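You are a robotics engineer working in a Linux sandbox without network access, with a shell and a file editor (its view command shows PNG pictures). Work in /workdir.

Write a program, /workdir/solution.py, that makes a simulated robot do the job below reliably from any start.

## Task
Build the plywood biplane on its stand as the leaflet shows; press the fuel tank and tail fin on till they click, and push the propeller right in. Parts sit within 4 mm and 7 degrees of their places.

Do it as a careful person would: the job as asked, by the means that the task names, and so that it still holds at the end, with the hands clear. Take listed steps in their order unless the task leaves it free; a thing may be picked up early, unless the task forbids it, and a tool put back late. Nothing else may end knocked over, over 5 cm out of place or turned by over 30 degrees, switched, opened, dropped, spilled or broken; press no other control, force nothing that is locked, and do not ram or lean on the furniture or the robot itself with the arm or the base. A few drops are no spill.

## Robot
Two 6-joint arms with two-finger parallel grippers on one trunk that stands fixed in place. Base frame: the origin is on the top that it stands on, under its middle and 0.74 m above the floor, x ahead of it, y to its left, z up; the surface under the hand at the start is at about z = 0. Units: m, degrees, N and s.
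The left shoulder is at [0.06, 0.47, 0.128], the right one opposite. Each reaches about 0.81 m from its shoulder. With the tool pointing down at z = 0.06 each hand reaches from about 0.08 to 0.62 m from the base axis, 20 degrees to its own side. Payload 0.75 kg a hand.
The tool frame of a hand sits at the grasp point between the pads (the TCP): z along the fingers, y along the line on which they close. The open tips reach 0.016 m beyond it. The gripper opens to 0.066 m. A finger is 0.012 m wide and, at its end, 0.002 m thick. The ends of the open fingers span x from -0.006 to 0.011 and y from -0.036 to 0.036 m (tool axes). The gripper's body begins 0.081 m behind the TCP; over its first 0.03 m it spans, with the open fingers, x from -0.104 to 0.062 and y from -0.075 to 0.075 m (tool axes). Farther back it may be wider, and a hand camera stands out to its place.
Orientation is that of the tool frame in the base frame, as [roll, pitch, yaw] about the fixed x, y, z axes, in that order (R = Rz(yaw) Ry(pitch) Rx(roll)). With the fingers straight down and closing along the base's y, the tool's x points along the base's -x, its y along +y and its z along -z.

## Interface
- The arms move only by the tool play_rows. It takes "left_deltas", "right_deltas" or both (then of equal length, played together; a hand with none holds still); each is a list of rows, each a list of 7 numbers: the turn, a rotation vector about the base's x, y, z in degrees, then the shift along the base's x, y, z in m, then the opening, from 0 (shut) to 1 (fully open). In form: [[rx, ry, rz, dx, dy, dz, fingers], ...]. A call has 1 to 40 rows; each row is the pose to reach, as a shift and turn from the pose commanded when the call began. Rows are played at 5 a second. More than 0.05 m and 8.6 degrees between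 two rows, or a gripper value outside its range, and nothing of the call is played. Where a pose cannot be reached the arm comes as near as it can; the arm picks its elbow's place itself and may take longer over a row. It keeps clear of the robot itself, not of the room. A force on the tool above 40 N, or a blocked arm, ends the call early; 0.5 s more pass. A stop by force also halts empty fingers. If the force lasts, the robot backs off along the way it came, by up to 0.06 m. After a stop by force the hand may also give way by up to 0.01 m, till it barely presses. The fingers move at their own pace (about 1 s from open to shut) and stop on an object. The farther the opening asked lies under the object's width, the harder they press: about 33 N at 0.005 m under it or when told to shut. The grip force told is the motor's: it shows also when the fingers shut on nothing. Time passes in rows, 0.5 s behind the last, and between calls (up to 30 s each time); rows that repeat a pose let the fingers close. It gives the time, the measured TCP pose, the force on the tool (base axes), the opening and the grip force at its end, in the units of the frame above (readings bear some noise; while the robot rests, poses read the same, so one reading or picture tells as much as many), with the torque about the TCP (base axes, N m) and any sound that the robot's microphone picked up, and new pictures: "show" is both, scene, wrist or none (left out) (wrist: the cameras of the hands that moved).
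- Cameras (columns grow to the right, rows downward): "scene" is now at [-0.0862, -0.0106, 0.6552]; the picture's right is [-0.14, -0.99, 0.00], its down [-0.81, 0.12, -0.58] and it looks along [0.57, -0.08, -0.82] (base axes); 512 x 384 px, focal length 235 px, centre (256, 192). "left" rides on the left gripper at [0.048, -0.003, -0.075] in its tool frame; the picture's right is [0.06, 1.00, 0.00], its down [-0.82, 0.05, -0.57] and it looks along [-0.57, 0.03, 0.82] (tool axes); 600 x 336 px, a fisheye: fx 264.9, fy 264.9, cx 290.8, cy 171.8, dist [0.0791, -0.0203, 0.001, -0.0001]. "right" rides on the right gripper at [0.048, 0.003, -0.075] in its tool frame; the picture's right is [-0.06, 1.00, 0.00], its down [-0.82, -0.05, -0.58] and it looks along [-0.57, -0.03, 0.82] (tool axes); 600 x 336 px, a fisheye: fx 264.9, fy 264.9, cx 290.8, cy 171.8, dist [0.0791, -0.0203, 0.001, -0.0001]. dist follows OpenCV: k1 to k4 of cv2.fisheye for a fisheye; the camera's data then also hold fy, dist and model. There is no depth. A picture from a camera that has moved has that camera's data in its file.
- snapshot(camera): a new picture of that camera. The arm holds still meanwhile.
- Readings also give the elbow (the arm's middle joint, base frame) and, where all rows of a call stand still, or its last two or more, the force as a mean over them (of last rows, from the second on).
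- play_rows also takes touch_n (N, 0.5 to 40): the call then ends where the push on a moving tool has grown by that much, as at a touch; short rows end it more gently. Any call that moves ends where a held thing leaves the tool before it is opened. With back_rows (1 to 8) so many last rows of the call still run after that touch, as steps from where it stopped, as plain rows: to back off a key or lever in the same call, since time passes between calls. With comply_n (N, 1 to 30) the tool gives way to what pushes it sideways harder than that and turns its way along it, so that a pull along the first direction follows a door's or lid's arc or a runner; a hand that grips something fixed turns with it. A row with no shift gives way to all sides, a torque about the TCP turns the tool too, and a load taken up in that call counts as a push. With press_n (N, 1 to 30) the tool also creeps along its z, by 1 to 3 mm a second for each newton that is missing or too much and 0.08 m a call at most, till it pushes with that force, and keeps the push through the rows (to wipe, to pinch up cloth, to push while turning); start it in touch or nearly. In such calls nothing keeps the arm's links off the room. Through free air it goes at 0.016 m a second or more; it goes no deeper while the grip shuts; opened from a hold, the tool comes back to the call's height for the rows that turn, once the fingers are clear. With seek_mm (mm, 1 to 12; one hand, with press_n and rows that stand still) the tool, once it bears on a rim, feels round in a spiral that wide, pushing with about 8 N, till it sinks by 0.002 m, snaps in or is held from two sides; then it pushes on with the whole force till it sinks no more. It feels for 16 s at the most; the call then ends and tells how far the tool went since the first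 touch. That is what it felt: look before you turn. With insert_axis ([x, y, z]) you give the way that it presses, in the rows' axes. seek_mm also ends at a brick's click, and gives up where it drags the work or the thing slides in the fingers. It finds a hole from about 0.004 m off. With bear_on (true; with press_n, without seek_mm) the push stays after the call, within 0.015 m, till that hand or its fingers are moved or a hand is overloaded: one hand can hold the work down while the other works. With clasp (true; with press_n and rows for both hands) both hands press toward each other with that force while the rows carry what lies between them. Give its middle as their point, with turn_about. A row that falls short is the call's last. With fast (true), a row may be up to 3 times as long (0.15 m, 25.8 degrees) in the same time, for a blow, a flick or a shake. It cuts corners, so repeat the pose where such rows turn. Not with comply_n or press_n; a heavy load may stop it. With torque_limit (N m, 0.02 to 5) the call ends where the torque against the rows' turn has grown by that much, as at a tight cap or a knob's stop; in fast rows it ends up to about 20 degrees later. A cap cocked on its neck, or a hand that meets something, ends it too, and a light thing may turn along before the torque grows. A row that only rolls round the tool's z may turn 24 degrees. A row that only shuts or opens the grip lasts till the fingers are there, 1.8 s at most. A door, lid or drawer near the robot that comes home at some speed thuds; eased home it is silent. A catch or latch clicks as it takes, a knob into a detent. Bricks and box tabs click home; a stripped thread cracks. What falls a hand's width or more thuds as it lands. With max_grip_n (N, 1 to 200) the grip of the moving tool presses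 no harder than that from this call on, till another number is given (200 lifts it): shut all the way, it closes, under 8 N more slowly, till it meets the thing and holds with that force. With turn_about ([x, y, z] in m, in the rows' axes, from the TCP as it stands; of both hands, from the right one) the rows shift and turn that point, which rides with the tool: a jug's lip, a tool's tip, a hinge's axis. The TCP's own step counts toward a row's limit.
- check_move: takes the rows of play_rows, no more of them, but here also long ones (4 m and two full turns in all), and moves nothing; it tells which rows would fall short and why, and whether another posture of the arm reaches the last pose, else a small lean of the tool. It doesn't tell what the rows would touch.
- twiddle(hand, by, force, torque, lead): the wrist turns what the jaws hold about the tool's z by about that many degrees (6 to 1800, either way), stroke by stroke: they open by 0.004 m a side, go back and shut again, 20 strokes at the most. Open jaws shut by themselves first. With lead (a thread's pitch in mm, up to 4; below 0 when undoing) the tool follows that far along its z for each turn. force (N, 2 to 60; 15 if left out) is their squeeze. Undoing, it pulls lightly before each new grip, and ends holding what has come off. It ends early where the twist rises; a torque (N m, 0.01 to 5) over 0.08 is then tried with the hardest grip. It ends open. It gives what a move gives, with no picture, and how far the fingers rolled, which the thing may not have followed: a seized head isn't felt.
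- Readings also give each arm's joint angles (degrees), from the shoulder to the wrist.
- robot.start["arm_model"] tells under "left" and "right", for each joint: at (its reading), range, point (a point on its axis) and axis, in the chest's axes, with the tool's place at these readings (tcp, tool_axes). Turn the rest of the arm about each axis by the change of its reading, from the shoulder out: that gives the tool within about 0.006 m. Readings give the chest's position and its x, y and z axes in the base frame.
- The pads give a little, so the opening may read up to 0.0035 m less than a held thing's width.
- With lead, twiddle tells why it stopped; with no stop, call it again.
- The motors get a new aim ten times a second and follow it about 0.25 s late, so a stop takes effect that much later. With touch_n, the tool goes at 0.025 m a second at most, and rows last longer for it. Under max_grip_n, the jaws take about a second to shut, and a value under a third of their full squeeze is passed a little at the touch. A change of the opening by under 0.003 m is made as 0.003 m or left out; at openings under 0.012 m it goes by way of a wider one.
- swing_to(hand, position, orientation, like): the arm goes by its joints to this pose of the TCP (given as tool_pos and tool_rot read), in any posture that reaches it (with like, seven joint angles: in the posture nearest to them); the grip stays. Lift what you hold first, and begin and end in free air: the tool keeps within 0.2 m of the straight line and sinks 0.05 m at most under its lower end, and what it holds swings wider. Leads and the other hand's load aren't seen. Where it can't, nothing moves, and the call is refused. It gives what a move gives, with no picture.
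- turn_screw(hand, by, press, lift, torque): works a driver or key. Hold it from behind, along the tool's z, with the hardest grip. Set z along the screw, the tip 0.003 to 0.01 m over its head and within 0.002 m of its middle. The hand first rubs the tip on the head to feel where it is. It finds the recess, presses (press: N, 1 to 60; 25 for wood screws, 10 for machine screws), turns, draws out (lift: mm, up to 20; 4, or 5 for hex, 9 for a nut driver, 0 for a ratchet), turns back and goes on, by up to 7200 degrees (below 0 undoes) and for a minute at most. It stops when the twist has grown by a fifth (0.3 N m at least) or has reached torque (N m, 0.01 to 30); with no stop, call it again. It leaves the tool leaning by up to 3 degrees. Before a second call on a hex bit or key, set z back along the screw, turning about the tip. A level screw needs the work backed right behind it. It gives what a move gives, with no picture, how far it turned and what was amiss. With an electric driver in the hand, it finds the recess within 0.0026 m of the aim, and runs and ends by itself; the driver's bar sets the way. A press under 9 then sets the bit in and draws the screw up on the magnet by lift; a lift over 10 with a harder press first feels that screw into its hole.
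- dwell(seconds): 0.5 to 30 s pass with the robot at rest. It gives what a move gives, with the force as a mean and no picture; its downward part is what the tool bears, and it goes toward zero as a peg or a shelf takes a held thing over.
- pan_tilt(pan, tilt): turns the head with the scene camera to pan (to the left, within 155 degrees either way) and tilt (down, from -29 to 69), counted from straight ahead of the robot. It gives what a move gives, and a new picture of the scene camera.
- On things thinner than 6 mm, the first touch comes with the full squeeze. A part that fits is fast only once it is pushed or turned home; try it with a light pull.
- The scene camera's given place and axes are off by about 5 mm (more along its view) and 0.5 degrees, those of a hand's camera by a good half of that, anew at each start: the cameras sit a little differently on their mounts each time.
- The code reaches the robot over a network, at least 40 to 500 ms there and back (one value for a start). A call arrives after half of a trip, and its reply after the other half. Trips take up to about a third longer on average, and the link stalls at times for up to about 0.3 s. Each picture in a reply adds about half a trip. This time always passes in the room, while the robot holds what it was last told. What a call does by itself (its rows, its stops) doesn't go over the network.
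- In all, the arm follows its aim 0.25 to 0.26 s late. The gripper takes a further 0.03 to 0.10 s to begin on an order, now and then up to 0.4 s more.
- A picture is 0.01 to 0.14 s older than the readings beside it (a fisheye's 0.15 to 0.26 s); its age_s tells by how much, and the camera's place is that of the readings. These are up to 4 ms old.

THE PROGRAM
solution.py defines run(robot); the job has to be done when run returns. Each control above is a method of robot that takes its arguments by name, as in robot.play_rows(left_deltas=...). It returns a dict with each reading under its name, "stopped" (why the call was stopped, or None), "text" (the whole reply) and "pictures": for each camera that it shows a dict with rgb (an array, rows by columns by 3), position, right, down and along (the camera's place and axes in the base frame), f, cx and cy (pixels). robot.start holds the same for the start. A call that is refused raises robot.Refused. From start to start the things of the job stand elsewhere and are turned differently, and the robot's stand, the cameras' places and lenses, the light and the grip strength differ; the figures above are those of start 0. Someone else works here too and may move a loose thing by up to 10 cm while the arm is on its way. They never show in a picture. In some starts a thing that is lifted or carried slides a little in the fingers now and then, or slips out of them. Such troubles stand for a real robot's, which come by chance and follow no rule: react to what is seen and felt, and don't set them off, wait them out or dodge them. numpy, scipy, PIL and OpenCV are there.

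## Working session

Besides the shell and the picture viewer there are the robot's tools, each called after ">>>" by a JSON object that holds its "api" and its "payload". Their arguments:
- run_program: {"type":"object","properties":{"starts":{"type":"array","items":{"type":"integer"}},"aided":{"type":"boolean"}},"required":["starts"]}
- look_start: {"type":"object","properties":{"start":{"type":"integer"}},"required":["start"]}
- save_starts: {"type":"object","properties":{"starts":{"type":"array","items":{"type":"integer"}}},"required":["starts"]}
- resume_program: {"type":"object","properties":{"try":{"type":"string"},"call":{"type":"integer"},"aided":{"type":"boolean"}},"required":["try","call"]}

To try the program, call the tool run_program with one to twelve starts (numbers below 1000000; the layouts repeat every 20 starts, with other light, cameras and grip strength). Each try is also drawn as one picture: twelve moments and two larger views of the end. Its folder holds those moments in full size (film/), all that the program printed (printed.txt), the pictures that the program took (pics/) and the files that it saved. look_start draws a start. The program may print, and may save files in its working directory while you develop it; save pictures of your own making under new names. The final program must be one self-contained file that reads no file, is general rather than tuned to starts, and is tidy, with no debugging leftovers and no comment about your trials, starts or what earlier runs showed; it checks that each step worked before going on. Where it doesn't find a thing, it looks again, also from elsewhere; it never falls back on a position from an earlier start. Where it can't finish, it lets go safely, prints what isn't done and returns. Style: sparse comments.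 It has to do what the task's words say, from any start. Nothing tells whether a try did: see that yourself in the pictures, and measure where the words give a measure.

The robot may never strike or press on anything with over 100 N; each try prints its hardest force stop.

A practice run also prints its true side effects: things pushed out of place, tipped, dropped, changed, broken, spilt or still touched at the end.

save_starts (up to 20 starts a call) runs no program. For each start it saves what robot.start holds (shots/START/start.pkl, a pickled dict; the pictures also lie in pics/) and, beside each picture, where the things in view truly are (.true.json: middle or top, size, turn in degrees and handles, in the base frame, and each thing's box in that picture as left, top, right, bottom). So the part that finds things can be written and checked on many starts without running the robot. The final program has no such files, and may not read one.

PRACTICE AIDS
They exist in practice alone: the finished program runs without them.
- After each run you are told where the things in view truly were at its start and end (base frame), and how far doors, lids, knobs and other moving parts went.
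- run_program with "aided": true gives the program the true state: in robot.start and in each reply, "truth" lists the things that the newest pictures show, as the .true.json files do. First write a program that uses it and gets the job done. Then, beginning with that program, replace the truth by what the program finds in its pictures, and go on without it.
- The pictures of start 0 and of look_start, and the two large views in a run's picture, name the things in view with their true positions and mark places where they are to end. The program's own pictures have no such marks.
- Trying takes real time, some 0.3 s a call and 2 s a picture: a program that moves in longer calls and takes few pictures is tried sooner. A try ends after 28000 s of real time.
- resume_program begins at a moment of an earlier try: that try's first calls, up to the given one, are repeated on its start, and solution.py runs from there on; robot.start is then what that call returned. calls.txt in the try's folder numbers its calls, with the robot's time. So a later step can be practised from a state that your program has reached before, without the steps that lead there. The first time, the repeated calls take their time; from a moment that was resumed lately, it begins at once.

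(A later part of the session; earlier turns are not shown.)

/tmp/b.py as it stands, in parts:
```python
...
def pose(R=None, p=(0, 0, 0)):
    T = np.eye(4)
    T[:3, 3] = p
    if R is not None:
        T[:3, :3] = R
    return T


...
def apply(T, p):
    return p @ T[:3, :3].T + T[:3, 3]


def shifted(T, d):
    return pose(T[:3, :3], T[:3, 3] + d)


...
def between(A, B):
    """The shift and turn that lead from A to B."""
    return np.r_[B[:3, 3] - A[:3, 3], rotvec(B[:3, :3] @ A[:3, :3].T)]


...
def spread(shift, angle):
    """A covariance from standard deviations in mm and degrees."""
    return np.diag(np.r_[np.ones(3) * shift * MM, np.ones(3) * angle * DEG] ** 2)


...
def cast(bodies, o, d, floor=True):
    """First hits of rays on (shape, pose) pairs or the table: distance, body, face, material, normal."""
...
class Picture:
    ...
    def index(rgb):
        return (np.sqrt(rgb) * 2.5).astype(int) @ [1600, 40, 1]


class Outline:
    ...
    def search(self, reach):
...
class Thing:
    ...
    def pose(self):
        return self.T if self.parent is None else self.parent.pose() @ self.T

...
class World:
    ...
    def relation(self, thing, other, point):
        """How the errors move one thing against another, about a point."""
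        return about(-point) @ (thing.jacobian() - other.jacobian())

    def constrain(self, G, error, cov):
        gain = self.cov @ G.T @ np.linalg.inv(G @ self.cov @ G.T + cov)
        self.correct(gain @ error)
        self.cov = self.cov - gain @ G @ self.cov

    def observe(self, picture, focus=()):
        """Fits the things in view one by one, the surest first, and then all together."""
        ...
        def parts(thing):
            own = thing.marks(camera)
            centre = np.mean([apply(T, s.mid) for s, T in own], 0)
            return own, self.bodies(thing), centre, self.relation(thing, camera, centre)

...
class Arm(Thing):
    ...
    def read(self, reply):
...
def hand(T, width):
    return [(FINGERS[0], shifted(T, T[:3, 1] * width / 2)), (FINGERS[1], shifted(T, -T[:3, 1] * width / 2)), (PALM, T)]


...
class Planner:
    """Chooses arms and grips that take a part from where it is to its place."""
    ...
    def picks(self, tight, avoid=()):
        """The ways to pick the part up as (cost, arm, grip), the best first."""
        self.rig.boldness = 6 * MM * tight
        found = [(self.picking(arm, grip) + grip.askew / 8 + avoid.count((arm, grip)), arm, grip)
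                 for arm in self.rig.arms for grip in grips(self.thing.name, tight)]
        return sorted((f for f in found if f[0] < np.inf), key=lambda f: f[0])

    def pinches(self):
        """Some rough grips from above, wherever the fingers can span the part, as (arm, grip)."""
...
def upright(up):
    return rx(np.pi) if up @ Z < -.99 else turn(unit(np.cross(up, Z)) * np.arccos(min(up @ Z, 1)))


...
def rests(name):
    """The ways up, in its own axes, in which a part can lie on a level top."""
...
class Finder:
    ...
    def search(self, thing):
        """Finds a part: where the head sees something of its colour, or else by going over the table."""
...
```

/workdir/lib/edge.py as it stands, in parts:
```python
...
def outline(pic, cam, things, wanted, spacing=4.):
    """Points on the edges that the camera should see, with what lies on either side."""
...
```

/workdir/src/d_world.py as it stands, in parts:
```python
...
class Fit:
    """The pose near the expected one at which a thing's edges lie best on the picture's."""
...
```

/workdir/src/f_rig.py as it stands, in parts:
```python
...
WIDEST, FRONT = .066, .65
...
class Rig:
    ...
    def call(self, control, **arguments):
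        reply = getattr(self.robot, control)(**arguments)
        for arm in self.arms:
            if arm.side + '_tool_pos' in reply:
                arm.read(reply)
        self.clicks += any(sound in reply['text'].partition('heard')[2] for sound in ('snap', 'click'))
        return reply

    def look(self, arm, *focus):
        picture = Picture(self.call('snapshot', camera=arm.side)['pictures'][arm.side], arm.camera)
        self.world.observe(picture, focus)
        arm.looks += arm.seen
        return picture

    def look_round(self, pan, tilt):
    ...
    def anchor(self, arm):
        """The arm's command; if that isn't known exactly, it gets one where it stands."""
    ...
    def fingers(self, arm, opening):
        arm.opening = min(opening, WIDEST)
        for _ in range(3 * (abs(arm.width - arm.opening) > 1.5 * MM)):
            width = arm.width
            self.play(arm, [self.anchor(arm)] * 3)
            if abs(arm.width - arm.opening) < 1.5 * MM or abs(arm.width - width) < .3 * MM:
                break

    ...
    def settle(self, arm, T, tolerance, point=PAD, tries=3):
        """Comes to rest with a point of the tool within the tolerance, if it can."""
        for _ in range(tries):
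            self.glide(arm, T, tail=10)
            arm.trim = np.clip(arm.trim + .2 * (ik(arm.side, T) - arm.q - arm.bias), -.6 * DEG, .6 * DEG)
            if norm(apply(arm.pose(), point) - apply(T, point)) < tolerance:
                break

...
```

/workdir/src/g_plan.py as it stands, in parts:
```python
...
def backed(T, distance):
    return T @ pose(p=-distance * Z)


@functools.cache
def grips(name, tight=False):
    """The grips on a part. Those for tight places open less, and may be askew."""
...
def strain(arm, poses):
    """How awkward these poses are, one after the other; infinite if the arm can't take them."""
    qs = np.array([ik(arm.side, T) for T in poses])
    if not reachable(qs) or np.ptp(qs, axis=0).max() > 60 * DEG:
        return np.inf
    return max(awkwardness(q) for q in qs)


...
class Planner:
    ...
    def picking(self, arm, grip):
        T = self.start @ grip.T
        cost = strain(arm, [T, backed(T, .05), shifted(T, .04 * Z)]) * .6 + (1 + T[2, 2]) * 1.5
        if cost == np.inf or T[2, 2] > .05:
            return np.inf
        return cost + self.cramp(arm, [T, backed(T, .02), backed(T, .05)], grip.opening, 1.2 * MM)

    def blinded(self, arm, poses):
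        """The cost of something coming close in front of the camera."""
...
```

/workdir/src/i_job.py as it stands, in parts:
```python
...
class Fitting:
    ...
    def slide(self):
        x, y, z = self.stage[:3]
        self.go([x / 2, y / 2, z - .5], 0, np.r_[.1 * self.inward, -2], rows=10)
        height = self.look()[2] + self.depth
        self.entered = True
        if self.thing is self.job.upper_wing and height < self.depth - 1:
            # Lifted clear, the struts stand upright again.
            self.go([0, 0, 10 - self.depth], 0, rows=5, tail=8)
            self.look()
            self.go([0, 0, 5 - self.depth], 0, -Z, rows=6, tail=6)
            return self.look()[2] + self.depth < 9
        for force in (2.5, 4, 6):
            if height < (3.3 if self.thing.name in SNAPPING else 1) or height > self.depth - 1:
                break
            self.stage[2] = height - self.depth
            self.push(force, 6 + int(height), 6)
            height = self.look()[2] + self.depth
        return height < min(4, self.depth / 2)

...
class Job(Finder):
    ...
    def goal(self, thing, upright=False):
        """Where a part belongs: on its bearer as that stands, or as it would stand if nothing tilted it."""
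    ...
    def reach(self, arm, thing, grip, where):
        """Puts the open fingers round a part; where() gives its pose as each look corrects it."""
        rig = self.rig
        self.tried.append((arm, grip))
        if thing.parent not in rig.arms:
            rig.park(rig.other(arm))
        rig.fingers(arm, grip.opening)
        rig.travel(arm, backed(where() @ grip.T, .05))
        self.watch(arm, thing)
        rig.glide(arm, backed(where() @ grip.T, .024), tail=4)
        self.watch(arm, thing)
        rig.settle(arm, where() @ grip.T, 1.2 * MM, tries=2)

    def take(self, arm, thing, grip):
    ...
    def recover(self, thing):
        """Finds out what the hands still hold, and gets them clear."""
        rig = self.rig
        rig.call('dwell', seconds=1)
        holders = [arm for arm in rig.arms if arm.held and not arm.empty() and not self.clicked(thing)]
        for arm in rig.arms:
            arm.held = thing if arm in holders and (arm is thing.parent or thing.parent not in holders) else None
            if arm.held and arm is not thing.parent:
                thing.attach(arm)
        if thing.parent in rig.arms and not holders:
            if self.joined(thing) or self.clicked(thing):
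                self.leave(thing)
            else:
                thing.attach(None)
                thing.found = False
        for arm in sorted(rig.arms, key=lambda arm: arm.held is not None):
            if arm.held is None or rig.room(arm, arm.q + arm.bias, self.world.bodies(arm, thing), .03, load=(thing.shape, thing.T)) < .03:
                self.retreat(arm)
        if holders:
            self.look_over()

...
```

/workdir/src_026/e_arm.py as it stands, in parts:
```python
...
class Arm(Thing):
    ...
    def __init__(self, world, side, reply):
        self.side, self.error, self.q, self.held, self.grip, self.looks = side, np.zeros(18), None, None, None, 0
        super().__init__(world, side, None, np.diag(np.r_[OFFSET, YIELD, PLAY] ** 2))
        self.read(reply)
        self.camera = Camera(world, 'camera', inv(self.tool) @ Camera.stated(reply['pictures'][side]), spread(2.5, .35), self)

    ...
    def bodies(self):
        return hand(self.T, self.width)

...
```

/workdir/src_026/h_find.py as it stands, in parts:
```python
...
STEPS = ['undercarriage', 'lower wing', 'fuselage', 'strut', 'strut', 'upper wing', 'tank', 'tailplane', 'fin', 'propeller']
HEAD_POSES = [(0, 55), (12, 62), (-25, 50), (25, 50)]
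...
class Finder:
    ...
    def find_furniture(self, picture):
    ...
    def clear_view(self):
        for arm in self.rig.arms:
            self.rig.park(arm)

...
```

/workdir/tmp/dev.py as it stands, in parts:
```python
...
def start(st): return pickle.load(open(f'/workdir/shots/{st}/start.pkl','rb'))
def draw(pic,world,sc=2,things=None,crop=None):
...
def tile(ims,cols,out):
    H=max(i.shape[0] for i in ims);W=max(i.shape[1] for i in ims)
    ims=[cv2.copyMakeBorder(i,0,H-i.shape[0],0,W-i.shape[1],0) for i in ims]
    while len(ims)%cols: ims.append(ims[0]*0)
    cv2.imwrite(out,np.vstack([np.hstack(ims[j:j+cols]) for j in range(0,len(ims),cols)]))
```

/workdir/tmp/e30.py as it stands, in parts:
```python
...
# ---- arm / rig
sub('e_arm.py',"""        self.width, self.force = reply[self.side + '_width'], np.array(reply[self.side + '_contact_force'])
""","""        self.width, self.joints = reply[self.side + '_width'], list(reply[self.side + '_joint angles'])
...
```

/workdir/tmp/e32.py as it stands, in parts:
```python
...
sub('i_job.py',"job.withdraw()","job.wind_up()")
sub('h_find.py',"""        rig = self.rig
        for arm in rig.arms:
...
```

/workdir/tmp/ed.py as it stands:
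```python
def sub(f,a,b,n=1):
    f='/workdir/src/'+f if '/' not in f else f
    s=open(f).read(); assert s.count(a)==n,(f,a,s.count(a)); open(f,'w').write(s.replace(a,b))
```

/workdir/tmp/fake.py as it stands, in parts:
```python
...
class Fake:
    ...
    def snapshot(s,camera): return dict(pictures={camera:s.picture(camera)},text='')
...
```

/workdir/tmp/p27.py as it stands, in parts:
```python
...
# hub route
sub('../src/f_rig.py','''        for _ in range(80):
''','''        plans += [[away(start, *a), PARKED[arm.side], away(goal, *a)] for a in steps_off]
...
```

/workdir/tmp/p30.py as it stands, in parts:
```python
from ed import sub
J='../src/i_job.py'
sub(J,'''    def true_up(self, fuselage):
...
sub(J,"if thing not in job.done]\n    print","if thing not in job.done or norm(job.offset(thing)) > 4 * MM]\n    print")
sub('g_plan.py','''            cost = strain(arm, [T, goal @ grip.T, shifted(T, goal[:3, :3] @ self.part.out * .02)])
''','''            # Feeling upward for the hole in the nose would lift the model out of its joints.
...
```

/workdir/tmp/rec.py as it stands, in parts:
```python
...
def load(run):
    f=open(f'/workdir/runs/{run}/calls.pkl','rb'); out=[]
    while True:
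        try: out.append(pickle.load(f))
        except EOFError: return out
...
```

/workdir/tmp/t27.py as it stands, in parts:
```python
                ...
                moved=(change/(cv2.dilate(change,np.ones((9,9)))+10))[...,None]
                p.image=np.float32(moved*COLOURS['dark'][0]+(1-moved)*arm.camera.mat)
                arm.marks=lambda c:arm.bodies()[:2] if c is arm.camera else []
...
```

```bash
cd /workdir && export OMP_NUM_THREADS=1; python3 - <<'E'
s=open('tmp/t27.py').read()
a=s.index("                change="); b=s.index("                p.image=")
s=s[:a]+"""                change=np.log((p.image+10)/(wide.image+10))
                moved=cv2.erode(cv2.medianBlur(np.clip(norm(change-np.median(change,(0,1)),axis=2)/.12-.5,0,1),5),np.ones((3,3)))[...,None]
"""+s[b:]
open('tmp/t27.py','w').write(s)
E
python3 tmp/t27.py | sed -E 's/ +/ /g; s/good.*coarse//'
```

```text
43 l  0.77 [ 4.1 4.4 -10.1 -0.1 -0.1 1.5] final [ 4.1 4.1 -11. ] [0.74, 0.59]
43 r  0.84 [-0.5 -0.3 1.4 0. 0. -0.2] final [-0.1 0. -0. ] [0.81, 0.87]
48 l  0.84 [-0.2 0.3 -0.9 0.1 0.3 0.3] final [-0. 0.3 -0.2] [0.8, 0.84]
48 r  0.75 [-0.3 0.2 0.1 0.3 0.1 -0. ] final [-0. 0.2 -0.1] [0.9, 0.84]
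60 l  0.79 [-0.8 0.3 1.1 0.1 0.3 0.1] final [-0.1 0. -0. ] [0.91, 0.85]
60 r  0.79 [ 0.9 -0.1 -3.5 -0.1 0.4 -0.1] final [-0.1 0. -0.2] [0.91, 0.87]
61 l  0.89 [-1. 0.2 1.6 -0. 0.3 0.2] final [-0.1 -0.1 -0. ] [0.95, 0.75]
61 r  0.81 [-0.9 -0.4 0.6 -0. 0.4 -0.2] final [-0.1 0.1 -0.1] [0.84, 0.92]
62 l  0.90 [-0.1 0.1 -1. 0.1 0.3 -0. ] final [-0.1 -0. -0. ] [0.74, 0.75]
62 r  0.85 [-0.2 -0.2 -1.4 0. 0.5 -0.3] final [-0.1 0.1 -0.1] [0.88, 0.89]
64 l  0.78 [-0.5 0.3 1. 0.2 0.1 0.1] final [-0. 0.1 -0. ] [0.87, 0.84]
64 r  0.79 [-0.2 -0.2 -0.6 -0.1 0.2 -0.1] final [-0.1 0.1 -0. ] [0.95, 0.83]
66 l  0.85 [-0.1 -0.2 -3. 0.1 0.7 -0.2] final [-0.2 -0. -0.1] [0.9, 0.74]
66 r  0.87 [-0.3 0.3 -0.2 0.2 0.1 0.1] final [ 0.1 0.2 -0.1] [0.87, 0.9]
67 l  0.85 [-0.6 0.1 0.3 0.1 0.3 -0.1] final [-0.1 -0. -0.1] [0.75, 0.74]
67 r  0.85 [-0.3 -0.1 0.4 -0. 0. 0.1] final [-0.1 0.1 -0. ] [0.87, 0.87]
70 l  0.83 [-0.8 0.2 2.5 0.3 0. -0.1] final [-0. 0.2 -0.1] [0.81, 0.81]
70 r  0.85 [-0.7 0.2 0.2 0.1 0.4 0.1] final [-0.1 0.1 -0. ] [0.87, 0.8]
71 l  0.86 [-0.2 -0.2 -1.1 -0.1 0.4 -0.1] final [-0.1 -0.1 -0.1] [0.9, 0.86]
71 r  0.82 [-0.5 -0.3 -0.7 0. 0.4 -0.2] final [-0.1 -0.1 -0. ] [0.93, 0.71]
74 l  0.86 [-0.6 0.2 -0. 0. 0.3 0.2] final [-0.1 -0.1 -0.1] [0.79, 0.82]
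74 r  0.92 [ 0. -2.1 -4.3 0.2 0.2 -0.3] final [ 0.2 -2. -3.7] [0.74, 0.7]
77 l  0.88 [-0.4 -0.1 0.3 0.1 0.3 -0.1] final [-0.1 -0.1 -0.1] [0.9, 0.69]
77 r  0.75 [-0.1 -0.3 -1.1 -0.2 0.2 -0. ] final [-0.1 0. -0.1] [0.81, 0.77]
```

```bash
cd /workdir/tmp && export OMP_NUM_THREADS=1; python3 - <<'E'
from ed import sub
sub('e_arm.py',"spread(2.5, .35), self)","spread(3.2, .35), self)")
sub('f_rig.py','''    def look(self, arm, *focus):
        picture = Picture(self.call('snapshot', camera=arm.side)['pictures'][arm.side], arm.camera)
        self.world.observe(picture, focus)
        arm.looks += arm.seen
        return picture
''','''    def snapshot(self, arm):
        return Picture(self.call('snapshot', camera=arm.side)['pictures'][arm.side], arm.camera)

    def look(self, arm, *focus):
        picture = self.snapshot(arm)
        self.world.observe(picture, focus)
        arm.looks += arm.seen
        return picture

    def calibrate(self, arm):
        """Finds how a camera sits on its hand: what changes in the picture as the fingers shut gives their outline."""
        self.anchor(arm)
        before = self.snapshot(arm).image
        self.fingers(arm, .02)
        picture, centre = self.snapshot(arm), apply(arm.pose(), PAD)
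        change = np.log((picture.image + 10) / (before + 10))
        moved = np.clip(norm(change - np.median(change, (0, 1)), axis=2) / .12 - .5, 0, 1)
        moved = cv2.erode(cv2.medianBlur(moved, 5), np.ones((3, 3)))[..., None]
        picture.image = np.float32(moved * COLOURS['dark'][0] + (1 - moved) * arm.camera.mat)
        G = self.world.relation(arm, arm.camera, centre)
        fit = Fit(picture, arm.bodies()[:2], [], centre, G @ self.world.cov @ G.T + spread(.03, .02))
        if fit.support > .55:
            self.world.constrain(G, fit.motion, np.linalg.inv(fit.information / 40 + np.linalg.inv(spread(30, 10))))
        self.fingers(arm, WIDEST)
        self.look(arm)
''')
sub('h_find.py','''        for arm in rig.arms:
            self.world.observe(Picture(rig.robot.start['pictures'][arm.side], arm.camera))
''','')
sub('h_find.py','''        rig = self.rig
        for pan, tilt in HEAD_POSES:
            self.clear_view()
            self.find_furniture(rig.look_round''','''        rig = self.rig
        for arm in rig.arms:
            if not arm.looks:
                rig.calibrate(arm)
        for pan, tilt in HEAD_POSES:
            self.clear_view()
            self.find_furniture(rig.look_round''')
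E
cat > t28.py <<'E'
import sys,os,glob; sys.path[:0]=['/workdir/src','/workdir/tmp']
from dev import *
from i_job import *
from rec import *
f6=lambda A,B:(between(A,B)*[1e3,1e3,1e3,57,57,57]).round(1)
ims=[]
for run in sorted(glob.glob('/workdir/runs/032_*')):
    C=load(os.path.basename(run))
    class R: start=C[0][2]
    for k in (0,1):
        rig=Rig(R); arm=rig.arms[k]; S=[dict(C[i-1][2],pictures=c[2]['pictures']) for i,c in enumerate(C) if c[0]=='snapshot' and c[1]['camera']==arm.side]; T0=arm.camera.T
        seq=[S[0],S[1],S[0],S[2]]; Ts=[]
        def snap(a):
            r=seq.pop(0); arm.read(r); Ts.append((arm.camera.T,np.sqrt(np.diag(rig.world.cov)[arm.camera.at][:3])*1e3)); return Picture(r['pictures'][arm.side],arm.camera)
        rig.snapshot=snap; rig.anchor=rig.fingers=lambda *a:None
        rig.calibrate(arm); s=arm.fit.support; p=rig.look(arm)
        print(run[-2:],arm.side[0],f6(T0,arm.camera.T)[:3],'coarse',f6(arm.camera.T,Ts[2][0])[:3],Ts[2][1].round(1),'%.2f %.2f'%(s,arm.fit.support))
        if arm.fit.support<.72: ims.append(draw(p,rig.world,1.5,things=[arm]))
tile(ims[:4],2,'/workdir/tmp/o.png')
E
python3 t28.py | sed -E 's/ +/ /g'
```

```text
43 l [ 7.1 -1. -5.2] coarse [-1.4 0.3 5. ] [1.2 0.6 2.4] 0.75 0.58
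43 r [ 1.2 2.3 -0.9] coarse [-0.3 -0.3 1.5] [1.1 0.6 2.3] 0.81 0.87
48 l [-0.8 1.7 0.2] coarse [ 0.1 -0.1 -0.4] [1. 0.6 2.3] 0.81 0.82
48 r [-1.2 -3.4 1.8] coarse [ 0.4 0. -1. ] [1. 0.6 2.3] 0.90 0.84
60 l [-0.5 -2.2 -0. ] coarse [-0.2 0.3 0.5] [1.1 0.6 2.4] 0.91 0.84
60 r [ 6.7 2.8 -5.2] coarse [-1.4 -0.5 3.5] [1.2 0.6 2.4] 0.91 0.86
61 l [ 3.7 0.5 -5.7] coarse [-1.7 0.4 4.6] [1.1 0.6 2.4] 0.95 0.75
61 r [ 1.7 0.9 -3.2] coarse [-0.9 -0.7 2.5] [1.1 0.6 2.4] 0.84 0.92
62 l [-3.4 -0.6 2.3] coarse [ 0.6 0.1 -2. ] [1. 0.6 2.3] 0.75 0.74
62 r [-0.7 -2.1 -0.1] coarse [-0.1 -0.5 -0.6] [1.1 0.6 2.4] 0.89 0.88
64 l [-1.3 -2.3 -0.4] coarse [-0.1 0.2 0.4] [1.1 0.6 2.4] 0.87 0.84
64 r [-1.2 2.2 4.5] coarse [ 1. -0.4 -2.6] [1.1 0.6 2.3] 0.95 0.85
66 l [-2.1 2.9 0.2] coarse [ 0.3 -0. -1.6] [1. 0.6 2.4] 0.90 0.76
66 r [ 0.8 -4.3 -3.2] coarse [-1.2 0.5 1.9] [1. 0.6 2.4] 0.87 0.91
67 l [ 3.8 -2.5 -1.6] coarse [-0.6 0.2 1.9] [1.1 0.6 2.3] 0.72 0.74
67 r [ 1.1 -2.4 -2.4] coarse [-0.4 -0.1 2. ] [1.1 0.6 2.4] 0.88 0.87
70 l [ 2.2 3.7 -5.2] coarse [-1.4 0.1 4.4] [1.1 0.6 2.4] 0.81 0.83
70 r [ 1.6 0. -6.2] coarse [-1.7 -0.3 3.8] [1.1 0.6 2.4] 0.86 0.80
71 l [1. 0.2 1.2] coarse [ 0.3 0.1 -0.6] [1.1 0.6 2.3] 0.90 0.86
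71 r [ 0.9 -1.6 -2. ] coarse [-0.8 -0.1 1. ] [1.1 0.6 2.4] 0.93 0.71
74 l [-0.5 -0.4 0.9] coarse [-0. 0.3 -0.6] [1.1 0.6 2.3] 0.77 0.82
74 r [ 0.3 -2. -3.6] coarse [-0.8 -0. 1.8] [1.1 0.6 2.4] 0.75 0.70
77 l [-1.5 1.3 -0.5] coarse [-0. 0.1 0.3] [1. 0.6 2.3] 0.89 0.69
77 r [ 3.1 1.5 -3.4] coarse [-1. -0.6 2.2] [1.1 0.7 2.4] 0.81 0.79
```

View /workdir/tmp/o.png

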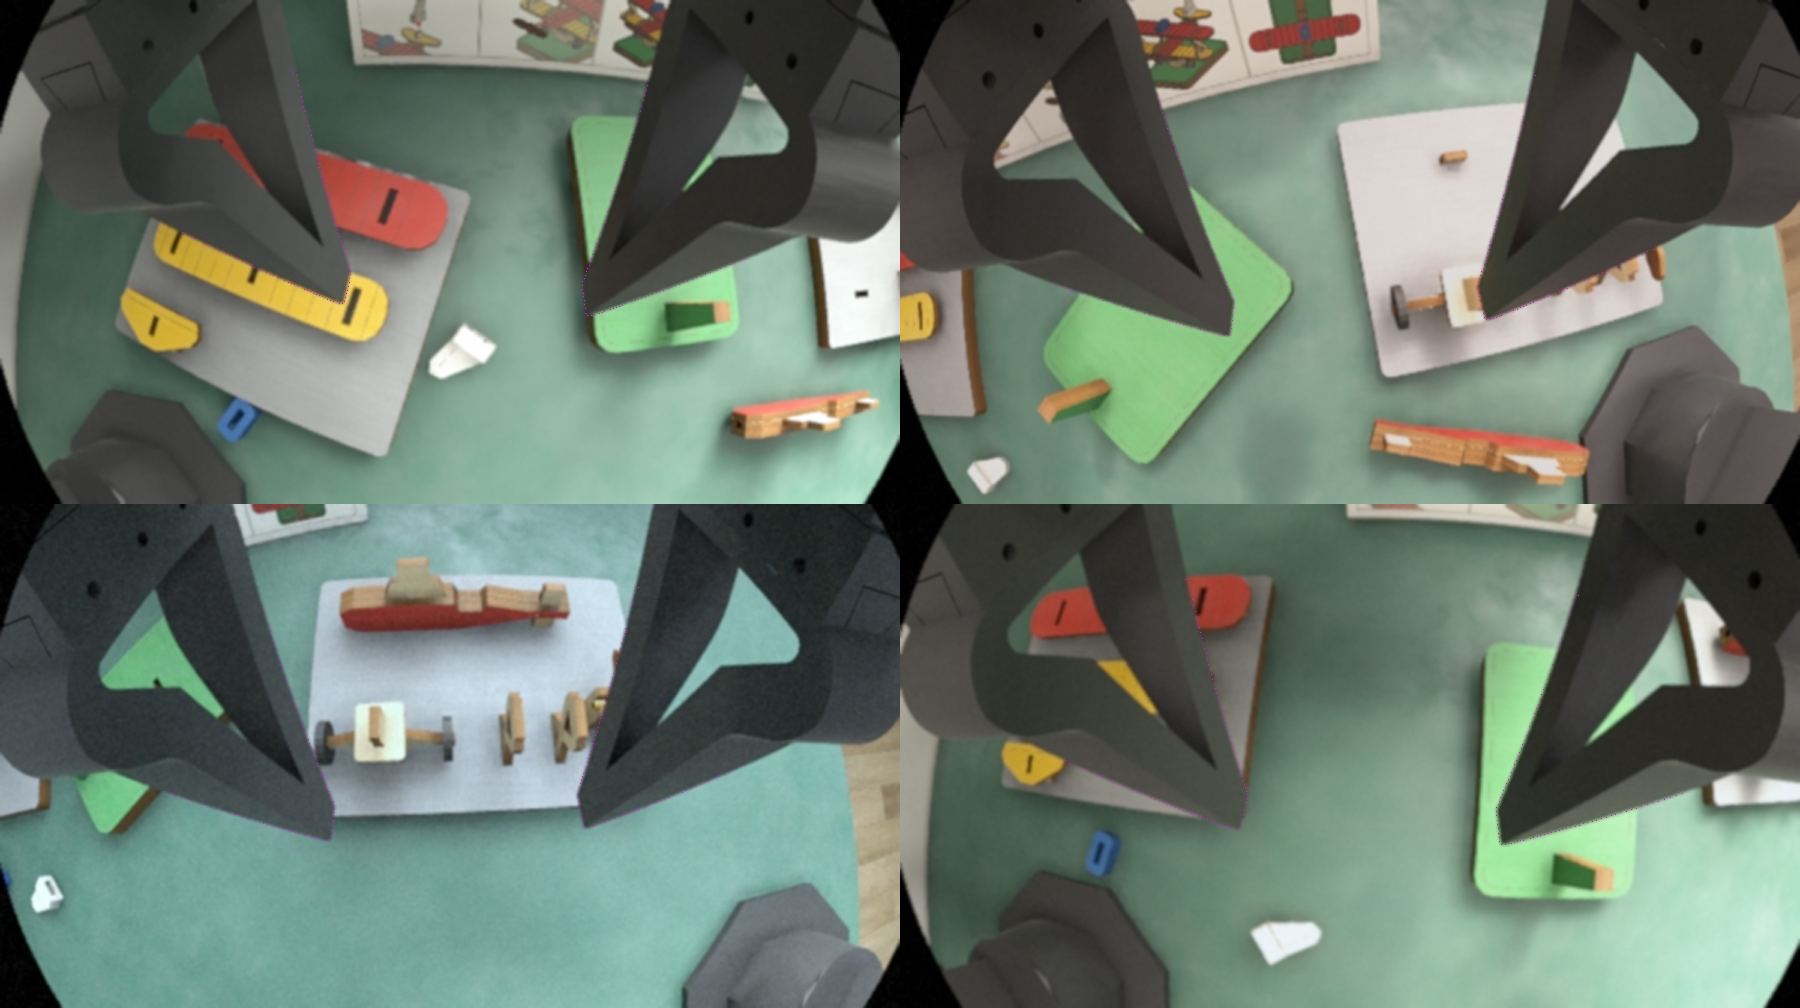

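```bash
cd /workdir && export OMP_NUM_THREADS=1; python3 - <<'E'
import glob,re
for f in sorted(glob.glob('runs/0[23][0-9]_start*/log.txt')):
    if int(f[5:8])<26: continue
    L=open(f).read().split('\n'); cur=[]; 
    for l in L:
        m=re.search(r'stage \[(.*?)\] read.*seen \[(.*?)\] rot \[(.*?)\]',l)
        if m:
            st,se,ro=[[float(x) for x in g.split()] for g in m.groups()]
            if st[3]==0 and st[6]<0: cur.append('%gN z%.1f r%.0f'%(-st[6],se[2],ro[1]))
        if 'TROUBLE' in l and cur: cur.append('T')
        if 'DONE' in l:
            if 'DONE strut' in l and len(cur)>1: print(f[5:-8],' | '.join(cur))
            cur=[]
E
grep -c "DONE strut" runs/02[6-9]*/log.txt runs/03*/log.txt | awk -F: '{s+=$2} END{print s}'; grep -h "plan strut" runs/031*/log.txt | sed -E 's/^[0-9]+ [0-9]+ +//' | awk '{print $5,$8,$9,$10,$11}' | sed -E 's/5[0-9]\.0/top/; s/3[0-9]\.0/mid/; s/-0\.0/0.0/g' | sort | uniq -c | sort -rn | head -20
```

```text
026_start20 2N z-1.8 r-2 | 2.5N z-3.8 r-7 | 4N z-4.1 r-7 | 6N z-5.6 r-7
026_start21 2N z-5.0 r10 | T | 2N z-4.7 r2 | 2.5N z-2.7 r5 | 4N z-2.2 r8 | 6N z-5.1 r7 | T | 2N z-5.4 r0
026_start22 2N z-3.8 r-4 | 2.5N z-5.6 r-5
026_start22 2N z-3.7 r2 | 2.5N z-1.8 r6 | 4N z-2.7 r9 | 6N z-8.6 r12
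026_start23 2N z-4.6 r-4 | 2.5N z-6.3 r-4
026_start24 2N z-3.8 r1 | 2.5N z-6.5 r2
026_start25 2N z-3.9 r3 | 2.5N z-5.9 r3
026_start29 2N z-4.3 r-1 | 2.5N z-4.9 r-3 | 4N z-4.8 r-5 | 6N z-4.8 r-6
026_start29 2N z-4.0 r1 | 2.5N z-6.5 r3
026_start31 2N z-4.5 r-2 | 2.5N z-5.9 r-5
031_start41 2N z-4.3 r-3 | 2.5N z-5.3 r-4
031_start44 2N z-3.1 r-2 | 2.5N z-6.1 r-2
031_start45 2N z-4.3 r-2 | 2.5N z-4.3 r-3 | 4N z-5.0 r-6 | 6N z-5.5 r-6
031_start46 2N z-4.1 r1 | 2.5N z-5.7 r5
031_start59 2N z0.9 r-1 | 2N z-8.7 r1
45
     12 6, mid], [0.0, 0.0, -1.0])]
      9 36, top], [0.0, 0.0, -1.0])]
      8 36, top], [0.7, 0.0, -0.7])]
      6 36, top], [-0.3, 0.0, -1.0])]
      4 6, mid], [0.0, 0.5, -0.9])]
      4 6, mid], [0.0, 0.3, -1.0])]
      3 36, top], [-0.5, 0.0, -0.9])]
      2 6, top], [0.0, 0.3, -1.0])]
      2 6, mid], [0.0, 0.7, -0.7])]
      2 36, top], [0.9, 0.0, -0.5])]
      2 36, top], [0.5, 0.0, -0.9])]
      1 6, mid], [0.0, -0.5, -0.9])]
```

```bash
cd /workdir/tmp && export OMP_NUM_THREADS=1; python3 - <<'E'
from ed import sub
sub('f_rig.py',"fit.information / 40","fit.information / 15")
sub('g_plan.py','''@functools.cache
def grips(''','''def grounded(name, start, grip, height):
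    """The tool's pose for a grip on a loose part; fingertips that come near its underside are set at this height over it."""
    T = start @ grip.T
    low = min(apply(B, s.corners)[:, 2].min() for s, B in hand(T, grip.opening)[:2]) - apply(start, SHAPES[name].corners)[:, 2].min()
    return shifted(T, (height - low) * Z * (abs(low) < 3.5 * MM))


@functools.cache
def grips(''')
sub('g_plan.py','''        T = self.start @ grip.T
        cost = strain(arm, [T, backed(T, .05), shifted(T, .04 * Z)]) * .6 + (1 + T[2, 2]) * 1.5
        if cost == np.inf or T[2, 2] > .05:
            return np.inf
''','''        T = self.start @ grip.T
        cost = np.inf if T[2, 2] > .05 else strain(arm, [T, backed(T, .05), shifted(T, .04 * Z)]) * .6 + (1 + T[2, 2]) * 1.5
        if cost == np.inf:
            return cost
        if self.thing.parent in (None, *self.rig.arms):
            T = grounded(self.thing.name, self.start, grip, 2 * MM)
''')
sub('i_job.py','''        rig.settle(arm, where() @ grip.T, 1.2 * MM, tries=2)
''','''        rig.settle(arm, where() @ grip.T if thing.parent else grounded(thing.name, where(), grip, 0), 1.2 * MM, tries=2)
''')
sub('i_job.py','''        for force in (2.5, 4, 6):
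            if height''','''        for force in (2.5,) if self.dip else (2.5, 4, 6):
            if height''')
E
cat t4.py | head -40; cat fake.py
```

```text
import sys; sys.path[:0]=['/workdir/src','/workdir/tmp']
from dev import *
from h_find import *
from fake import lying
STEPS=[('undercarriage',1),('lower wing',1),('fuselage',1),('strut',1),('strut',-1),('upper wing',1),('tank',1),('tailplane',1),('fin',1),('propeller',1)]
def tp(t,n):
    if t['tilt']<5: return tpose(t)
    sh=SHAPES[n]; best=None
    for ax in (X,-X,Y,-Y):
        R=rz(t['yaw']*DEG)@turn(ax*t['tilt']*DEG); c=apply(pose(R),np.array(list(itertools.product(*zip(sh.lo,sh.hi)))))
        e=abs(np.ptp(c[:,2])-(t['foot_top_z'][1]-t['foot_top_z'][0]))
        if best is None or e<best[0]: best=e,R
    T=pose(best[1],t['centre']-best[1]@sh.mid); T[2,3]-=apply(T,sh.corners)[:,2].min(); return T
for st in map(int,sys.argv[1:]):
    class R: start=start(st)
    rig=Rig(R); w=rig.world; TH=[Thing(w,NAMES.get(t['name'],t['name']),lying(t,NAMES.get(t['name'],t['name'])),spread(1,1)) for t in truth(st)]
    S=[t for t in TH if t.name=='stand'][0]; out=[]; t0=time.time()
    rig.wall=max(.565,max(apply(t.pose(),t.shape.corners)[:,1].max() for t in TH if 'board' in t.name)+.13)
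    for n,sg in STEPS:
        th=[t for t in TH if t.name==n][0]; TH.remove(th); place=PARTS[n].place.copy(); place[0,3]*=sg
        P=Planner(rig,th,S.pose()@place)
        try:
            P.cost,p=P.plan(P.picks(False) or P.picks(True)); p or 1/0; a,g,_=p[-1]; c,al=P.best_seating(a,g); lean=np.degrees(np.arccos(-(al@g.T)[2,2]))
            out.append('%s:%s%d/%.1f'%(n[:2]+'!'*(rig.boldness>0),''.join(x[0].side[0].upper() for x in p),round(lean),P.cost))
        except ZeroDivisionError: out.append(n[:4]+':RELAY')
        except Trouble: out.append(n[:4]+':FAIL')
        th.T=S.pose()@place
    print(st,' '.join(out),'t%.0f'%(time.time()-t0),flush=True)
# contact-free stand-in for logic tests: python3 tmp/fake.py START [START..]
import sys,os; sys.path[:0]=['/workdir/src','/workdir/tmp','/workdir']
from dev import *
from h_find import *
def lying(t,n):
    if t['tilt']<5: return tpose(t)
    sh=SHAPES[n]; best=None; box=np.array(list(itertools.product(*zip(sh.lo,sh.hi))))
    for ax in (Y,-Y,X,-X)[:2 if n=='fin' else 4]:
        R=rz(t['yaw']*DEG)@turn(ax*t['tilt']*DEG); e=abs(np.ptp(box@R[2])-np.ptp(t['foot_top_z']))
        if best is None or e<best[0]: best=e,R
    T=pose(best[1],t['centre']-best[1]@sh.mid); T[2,3]-=apply(T,sh.corners)[:,2].min(); return T
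class Fake:
    class Refused(Exception): pass
    def __init__(s,st):
        s.start=S=start(st); s.t=0; s.things=[[NAMES.get(t['name'],t['name']),lying(t,NAMES.get(t['name'],t['name']))] for t in truth(st)]
        s.T={h:pose(Rotation.from_euler('xyz',S[h+'_tool_rot'],degrees=True).as_matrix(),S[h+'_tool_pos']) for h in('left','right')}
        s.cmd=dict(s.T); s.w={h:.066 for h in s.T}; s.held={h:None for h in s.T}; s.mount={h:inv(s.T[h])@Camera.stated(S['pictures'][h]) for h in s.T}
        s.head=Camera.stated(S['pictures']['scene']); s.rays={}; s.hook=None
        s.start=dict(S,pictures={c:s.picture(c) for c in('left','right','scene')})
    bias={'left':0,'right':0}
    def true(s,h): return fk(h,ik(h,s.T[h])+s.bias[h])
    def picture(s,c):
        d=dict(s.start['pictures'][c]); V=s.head if c=='scene' else s.true(c)@s.mount[c]; h,w=d['rgb'].shape[:2]
        if c not in s.rays: s.rays[c]=Picture(d,Camera(World(),'c',pose(),np.eye(6))).rays(np.stack(np.meshgrid(np.arange(w*1.),np.arange(h*1.)),-1)).reshape(-1,3)
        B=[(SHAPES[n],T) for n,T in s.things]+[b for k in s.T for b in hand(s.true(k),s.w[k])[:2+(k!=c)]]
        _,_,_,m,n=cast(B,V[:3,3],s.rays[c]@V[:3,:3].T)
        rgb=np.array([c[0] for c in COLOURS.values()])[m]*(.62+.38*np.maximum(n[:,2:],0)+.1*n[:,:1]+.06*n[:,1:2])
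        V=s.head if c=='scene' else s.T[c]@s.mount[c]
        d.update(rgb=(cv2.GaussianBlur(rgb.reshape(h,w,3),(0,0),.7)+np.random.normal(size=(h,w,3))*2).clip(0,255).astype(np.uint8),position=V[:3,3],right=V[:3,0],down=V[:3,1],along=V[:3,2]); return d
    def reply(s,**k):
        r=dict(t=s.t,stopped=None,text='',**k)
        for h,T in s.T.items(): r.update({h+'_tool_pos':T[:3,3],h+'_tool_rot':Rotation.from_matrix(T[:3,:3]).as_euler('xyz',degrees=True),h+'_width':s.w[h],h+'_joint angles':[0]*7})
        return r
    def snapshot(s,camera): return dict(pictures={camera:s.picture(camera)},text='')
    def pan_tilt(s,pan,tilt): s.head=pose(rz(pan*DEG)@ry(tilt*DEG)@np.array([[0,0,1],[-1,0,0],[0,-1,0]]),s.head[:3,3]); return s.reply(pictures={'scene':s.picture('scene')})
    def goto(s,h,T):
        s.cmd[h]=T; q=ik(h,T); s.T[h]=fk(h,q-SAG*gravity_torques(h,q)-np.array([0,-.24,-.06,0,0,0])*DEG)
        if s.held[h]: s.held[h][0][1]=s.true(h)@s.held[h][1]
    def swing_to(s,hand,position,orientation,like): s.goto(hand,pose(Rotation.from_euler('xyz',orientation,degrees=True).as_matrix(),position)); return s.reply()
    def dwell(s,seconds): return s.reply()
    def play_rows(s,show=None,left_deltas=None,right_deltas=None,**k):
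        for h,R in(('left',left_deltas),('right',right_deltas)):
            if R is None: continue
            R=np.array(R); assert len(R)<=40 and 0<=R[:,6].min() and R[:,6].max()<=1; r=R[-1]; s.t+=len(R)/5+.6
            p0=s.true(h)[:3,3]; s.goto(h,nudged(s.cmd[h],np.r_[r[3:6],r[:3]*DEG])); w=r[6]*.066
            if 0 and len(R)>14 and s.true(h)[2,3]<min(p0[2],.035):
                for t in s.things:
                    if t[0] in PARTS and norm(apply(t[1],SHAPES[t[0]].mid)-p0)<.035: t[1]=shifted(t[1],(s.true(h)[:3,3]-p0)*[1,1,0])
            if s.held[h] and w>s.w[h]:
                t=s.held[h][0]; s.held[h]=None
                if t[0] in PARTS and not any(x and x[0] is t for x in s.held.values()):
                    St=[T for n,T in s.things if n=='stand'][0]
                    for G in (St@(PARTS[t[0]].place*np.where(np.arange(16).reshape(4,4)==3,sg,1))@a for sg in(1,-1) for a in PARTS[t[0]].alike):
                        if norm(between(G,t[1])*[1,1,1,.1,.1,.1])<.012: t[1]=G
            if not s.held[h]:
                for t in s.things if w<s.w[h] else():
                    y=np.linspace(-s.w[h]/2,s.w[h]/2,200); p=apply(inv(t[1])@s.true(h),PAD+y[:,None]*Y); y=y[np.min([c.distance(p) for c in SHAPES[t[0]].pieces],0)<MM]
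                    if len(y) and np.ptp(y)-2*MM>w: w=np.ptp(y)-3*MM; s.held[h]=t,shifted(inv(s.true(h))@t[1],-Y*(y[0]+y[-1])/2); s.goto(h,s.cmd[h]); break
                s.w[h]=w
        if s.hook: s.hook(s)
        return s.reply()
if __name__=='__main__':
    st=int(sys.argv[1]); d='/tmp/f%d'%st; os.system('rm -rf '+d); os.makedirs(d); os.chdir(d)
    import solution; F=Fake(st)
    if len(sys.argv)>2:
        job=pickle.load(open('/workdir/runs/'+sys.argv[2],'rb'))[1]; TH=[t for t in job.world.things if t.name in SHAPES and t.found]
        F.things=[[t.name,t.pose()] for t in TH]
        for a in job.rig.arms:
            h=a.side; F.T[h]=a.tool; F.cmd[h]=a.tool if a.command is None else a.command; F.w[h]=a.width; F.mount[h]=a.camera.T
            if a.held: F.held[h]=F.things[TH.index(a.held)],a.held.T
        F.bias={a.side:a.bias for a in job.rig.arms}
    solution.run(F)
```

```bash
cd /workdir && export OMP_NUM_THREADS=1; cat > tmp/t29.py <<'E'
# drops: can each part be picked up and fitted from wherever it may land?
import sys,os,glob,pickle; sys.path[:0]=['/workdir/src','/workdir/tmp']
from dev import *
from i_job import *
rng=np.random.default_rng(int(sys.argv[1])); runs=['031_start%d'%s for s in (44,45,46,47,52,54,57,58,59)]
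for k in map(int,sys.argv[2].split(',')):
    name=STEPS[k]
    for up in rests(name):
        out=''; t0=time.time()
        for run in runs[:int(sys.argv[3])]:
            job=pickle.load(open('/workdir/runs/%s/state_%d.pkl'%(run,k),'rb'))[1]
            for t in job.world.things: t.shape=SHAPES.get(t.name)
            th=job.parts[k]; th.parent=None; others=job.world.bodies(th,*job.rig.arms)+FIXTURES
            while 1:
                R=rz(rng.uniform(0,7))@upright(up); p=rng.uniform([.1,-.35,0],[.45,.35,0]); T=pose(R,p-R@th.shape.mid); T[2,3]-=apply(T,th.shape.corners)[:,2].min()
                hs=cast(others,p+.3*Z,-Z[None])[0][0]; h=.3-hs
                if h>.022: continue
                T[2,3]+=h+.0003
                if gap([(th.shape,T)],others,.001)>.0001: break
            th.T=T; P=Planner(job.rig,th,job.goal(th)); picks=P.picks(False)
            if not picks: out+=' tight' if P.picks(True) else ' pinch' if P.pinches() else ' NONE'; out+=str((p[:2]*100).round().astype(int).tolist()).replace(' ',''); continue
            c,plan=P.plan(picks); out+=' relay' if not plan else ' %d:%.0f'%(len(plan),c)
        print(name,up.round(1),out,'t%.0f'%(time.time()-t0),flush=True)
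E
(timeout 560 python3 tmp/t29.py 0 3,7,1,5,6 9 > /tmp/a.txt 2>&1 &) ; timeout 560 python3 tmp/t29.py 0 8,9,0,2 6 > /tmp/b.txt 2>&1; sleep 5; cat /tmp/a.txt /tmp/b.txt | sed -E 's/ +/ /g'
```

```text
strut [-1. 0. 0.] 2:5 1:3 1:3 1:3 1:3 1:4 1:3 1:4 1:5 t4
strut [1. 0. 0.] 1:4 1:3 1:6 2:6 1:3 1:9 1:5 1:3 1:5 t5
strut [-0. -1. 0.] 1:3 1:4 1:3 1:5 1:2 2:4 1:3 2:5 1:2 t6
strut [-0. 1. -0.] 1:5 2:4 1:2 2:5 1:2 2:4 2:5 1:5 1:4 t9
strut [-0. -0. 1.] 1:0 1:0 1:0 1:1 1:0 1:0 1:0 1:0 1:0 t5
strut [-0. 0. -1.] 1:3 1:2 1:2 1:3 1:2 1:2 1:4 1:2 1:3 t3
tailplane [-0. -0. 1.] 1:4 1:3 pinch[42,-11] 1:3 2:12 2:13 2:12 2:17 1:3 t5
tailplane [-0. -0. -1.] 1:5 tight[45,-16] 1:5 1:5 2:12 2:12 1:5 pinch[39,-1] 1:6 t4
tailplane [-0. -1. 0.] 2:8 2:12 2:7 2:7 2:7 2:8 NONE[34,4] 2:16 tight[45,-5] t10
tailplane [ 0. 1. -0.] 2:7 2:6 2:6 2:6 1:8 2:6 2:6 2:7 2:6 t8
tailplane [0.5 0.9 0. ] 1:6 2:7 2:15 2:6 2:6 2:6 2:6 1:10 2:6 t7
tailplane [-0.5 0.9 -0. ] 2:6 1:8 2:6 2:6 2:6 1:7 2:6 2:6 1:6 t7
lower wing [0. 0. 1.] 1:1 1:1 1:1 1:2 1:2 1:2 1:1 1:1 1:1 t11
lower wing [ 0. 0. -1.] 1:4 1:3 1:3 1:3 1:3 1:4 1:3 1:4 1:3 t13
fin [ 1. -0. -0.2] 2:5 1:5 2:7 2:5 1:5 tight[33,13] t3
fin [-1. 0. -0.2] 1:6 2:5 relay 1:6 1:5 1:5 t1
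fin [ 0. -1. 0.1] 2:7 2:5 1:3 NONE[27,2] 2:6 2:11 t8
fin [ 0. 0.9 -0.5] 2:5 2:6 2:8 2:7 1:6 2:6 t5
fin [0. 0. 1.] 1:2 1:2 1:1 1:1 1:0 1:1 t1
propeller [-0.1 0.8 0.6] 2:7 1:3 pinch[25,-1] 1:3 tight[16,27] 2:10 t7
propeller [-0.1 0.8 -0.6] tight[13,34] 1:5 1:5 2:7 1:4 2:8 t5
propeller [-0. 1. 0.] 2:7 relay 2:6 pinch[38,-1] tight[39,-8] pinch[37,-1] t9
propeller [-0.1 -0. 1. ] 2:6 1:2 1:1 1:2 1:6 1:1 t2
propeller [-0.1 -0. -1. ] 1:4 2:6 1:4 1:4 1:3 1:3 t5
propeller [ 0. -1. 0.] 2:6 1:9 2:5 2:6 2:10 2:5 t7
undercarriage [ 0. -1. 0.2] relay pinch[17,31] 1:1 pinch[45,-16] 1:5 1:2 t2
undercarriage [0. 1. 0.2] 1:4 1:2 1:1 relay pinch[31,-22] 1:2 t2
undercarriage [ 0.6 -0. -0.8] 2:5 2:5 2:5 2:5 2:5 2:5 t16
undercarriage [-0.6 -0. -0.8] 2:4 2:5 2:5 2:4 2:5 2:4 t9
undercarriage [-0. -0. 1.] 1:0 1:0 1:0 1:0 1:0 1:0 t2
undercarriage [ 0. 0. -1.] 2:5 2:5 2:5 2:5 2:5 2:5 t20
undercarriage [ 1. -0. -0.2] 1:5 2:4 2:5 1:3 1:3 1:2 t2
undercarriage [-1. -0. -0.2] 1:5 1:3 1:6 2:4 1:3 1:2 t2
fuselage [-1. 0. 0.] pinch[15,34] pinch[17,-14] pinch[10,-27] pinch[10,30] pinch[13,-8] pinch[11,-9] t3
fuselage [ 1. -0. -0.] pinch[40,-4] pinch[11,-22] pinch[41,3] pinch[11,11] pinch[40,2] pinch[20,2] t3
fuselage [0. 0. 1.] 1:1 1:1 1:0 1:0 1:1 1:2 t2
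fuselage [-0. -0.3 -1. ] 2:5 2:5 2:5 2:5 2:5 2:5 t17
fuselage [-0. 0.7 -0.7] 2:5 2:5 1:5 2:5 1:7 2:5 t8
fuselage [-0. 1. -0.] 2:4 2:5 1:3 2:5 1:2 2:5 t3
fuselage [-0. -1. 0.] 1:2 2:5 1:2 2:5 1:3 1:2 t3
```

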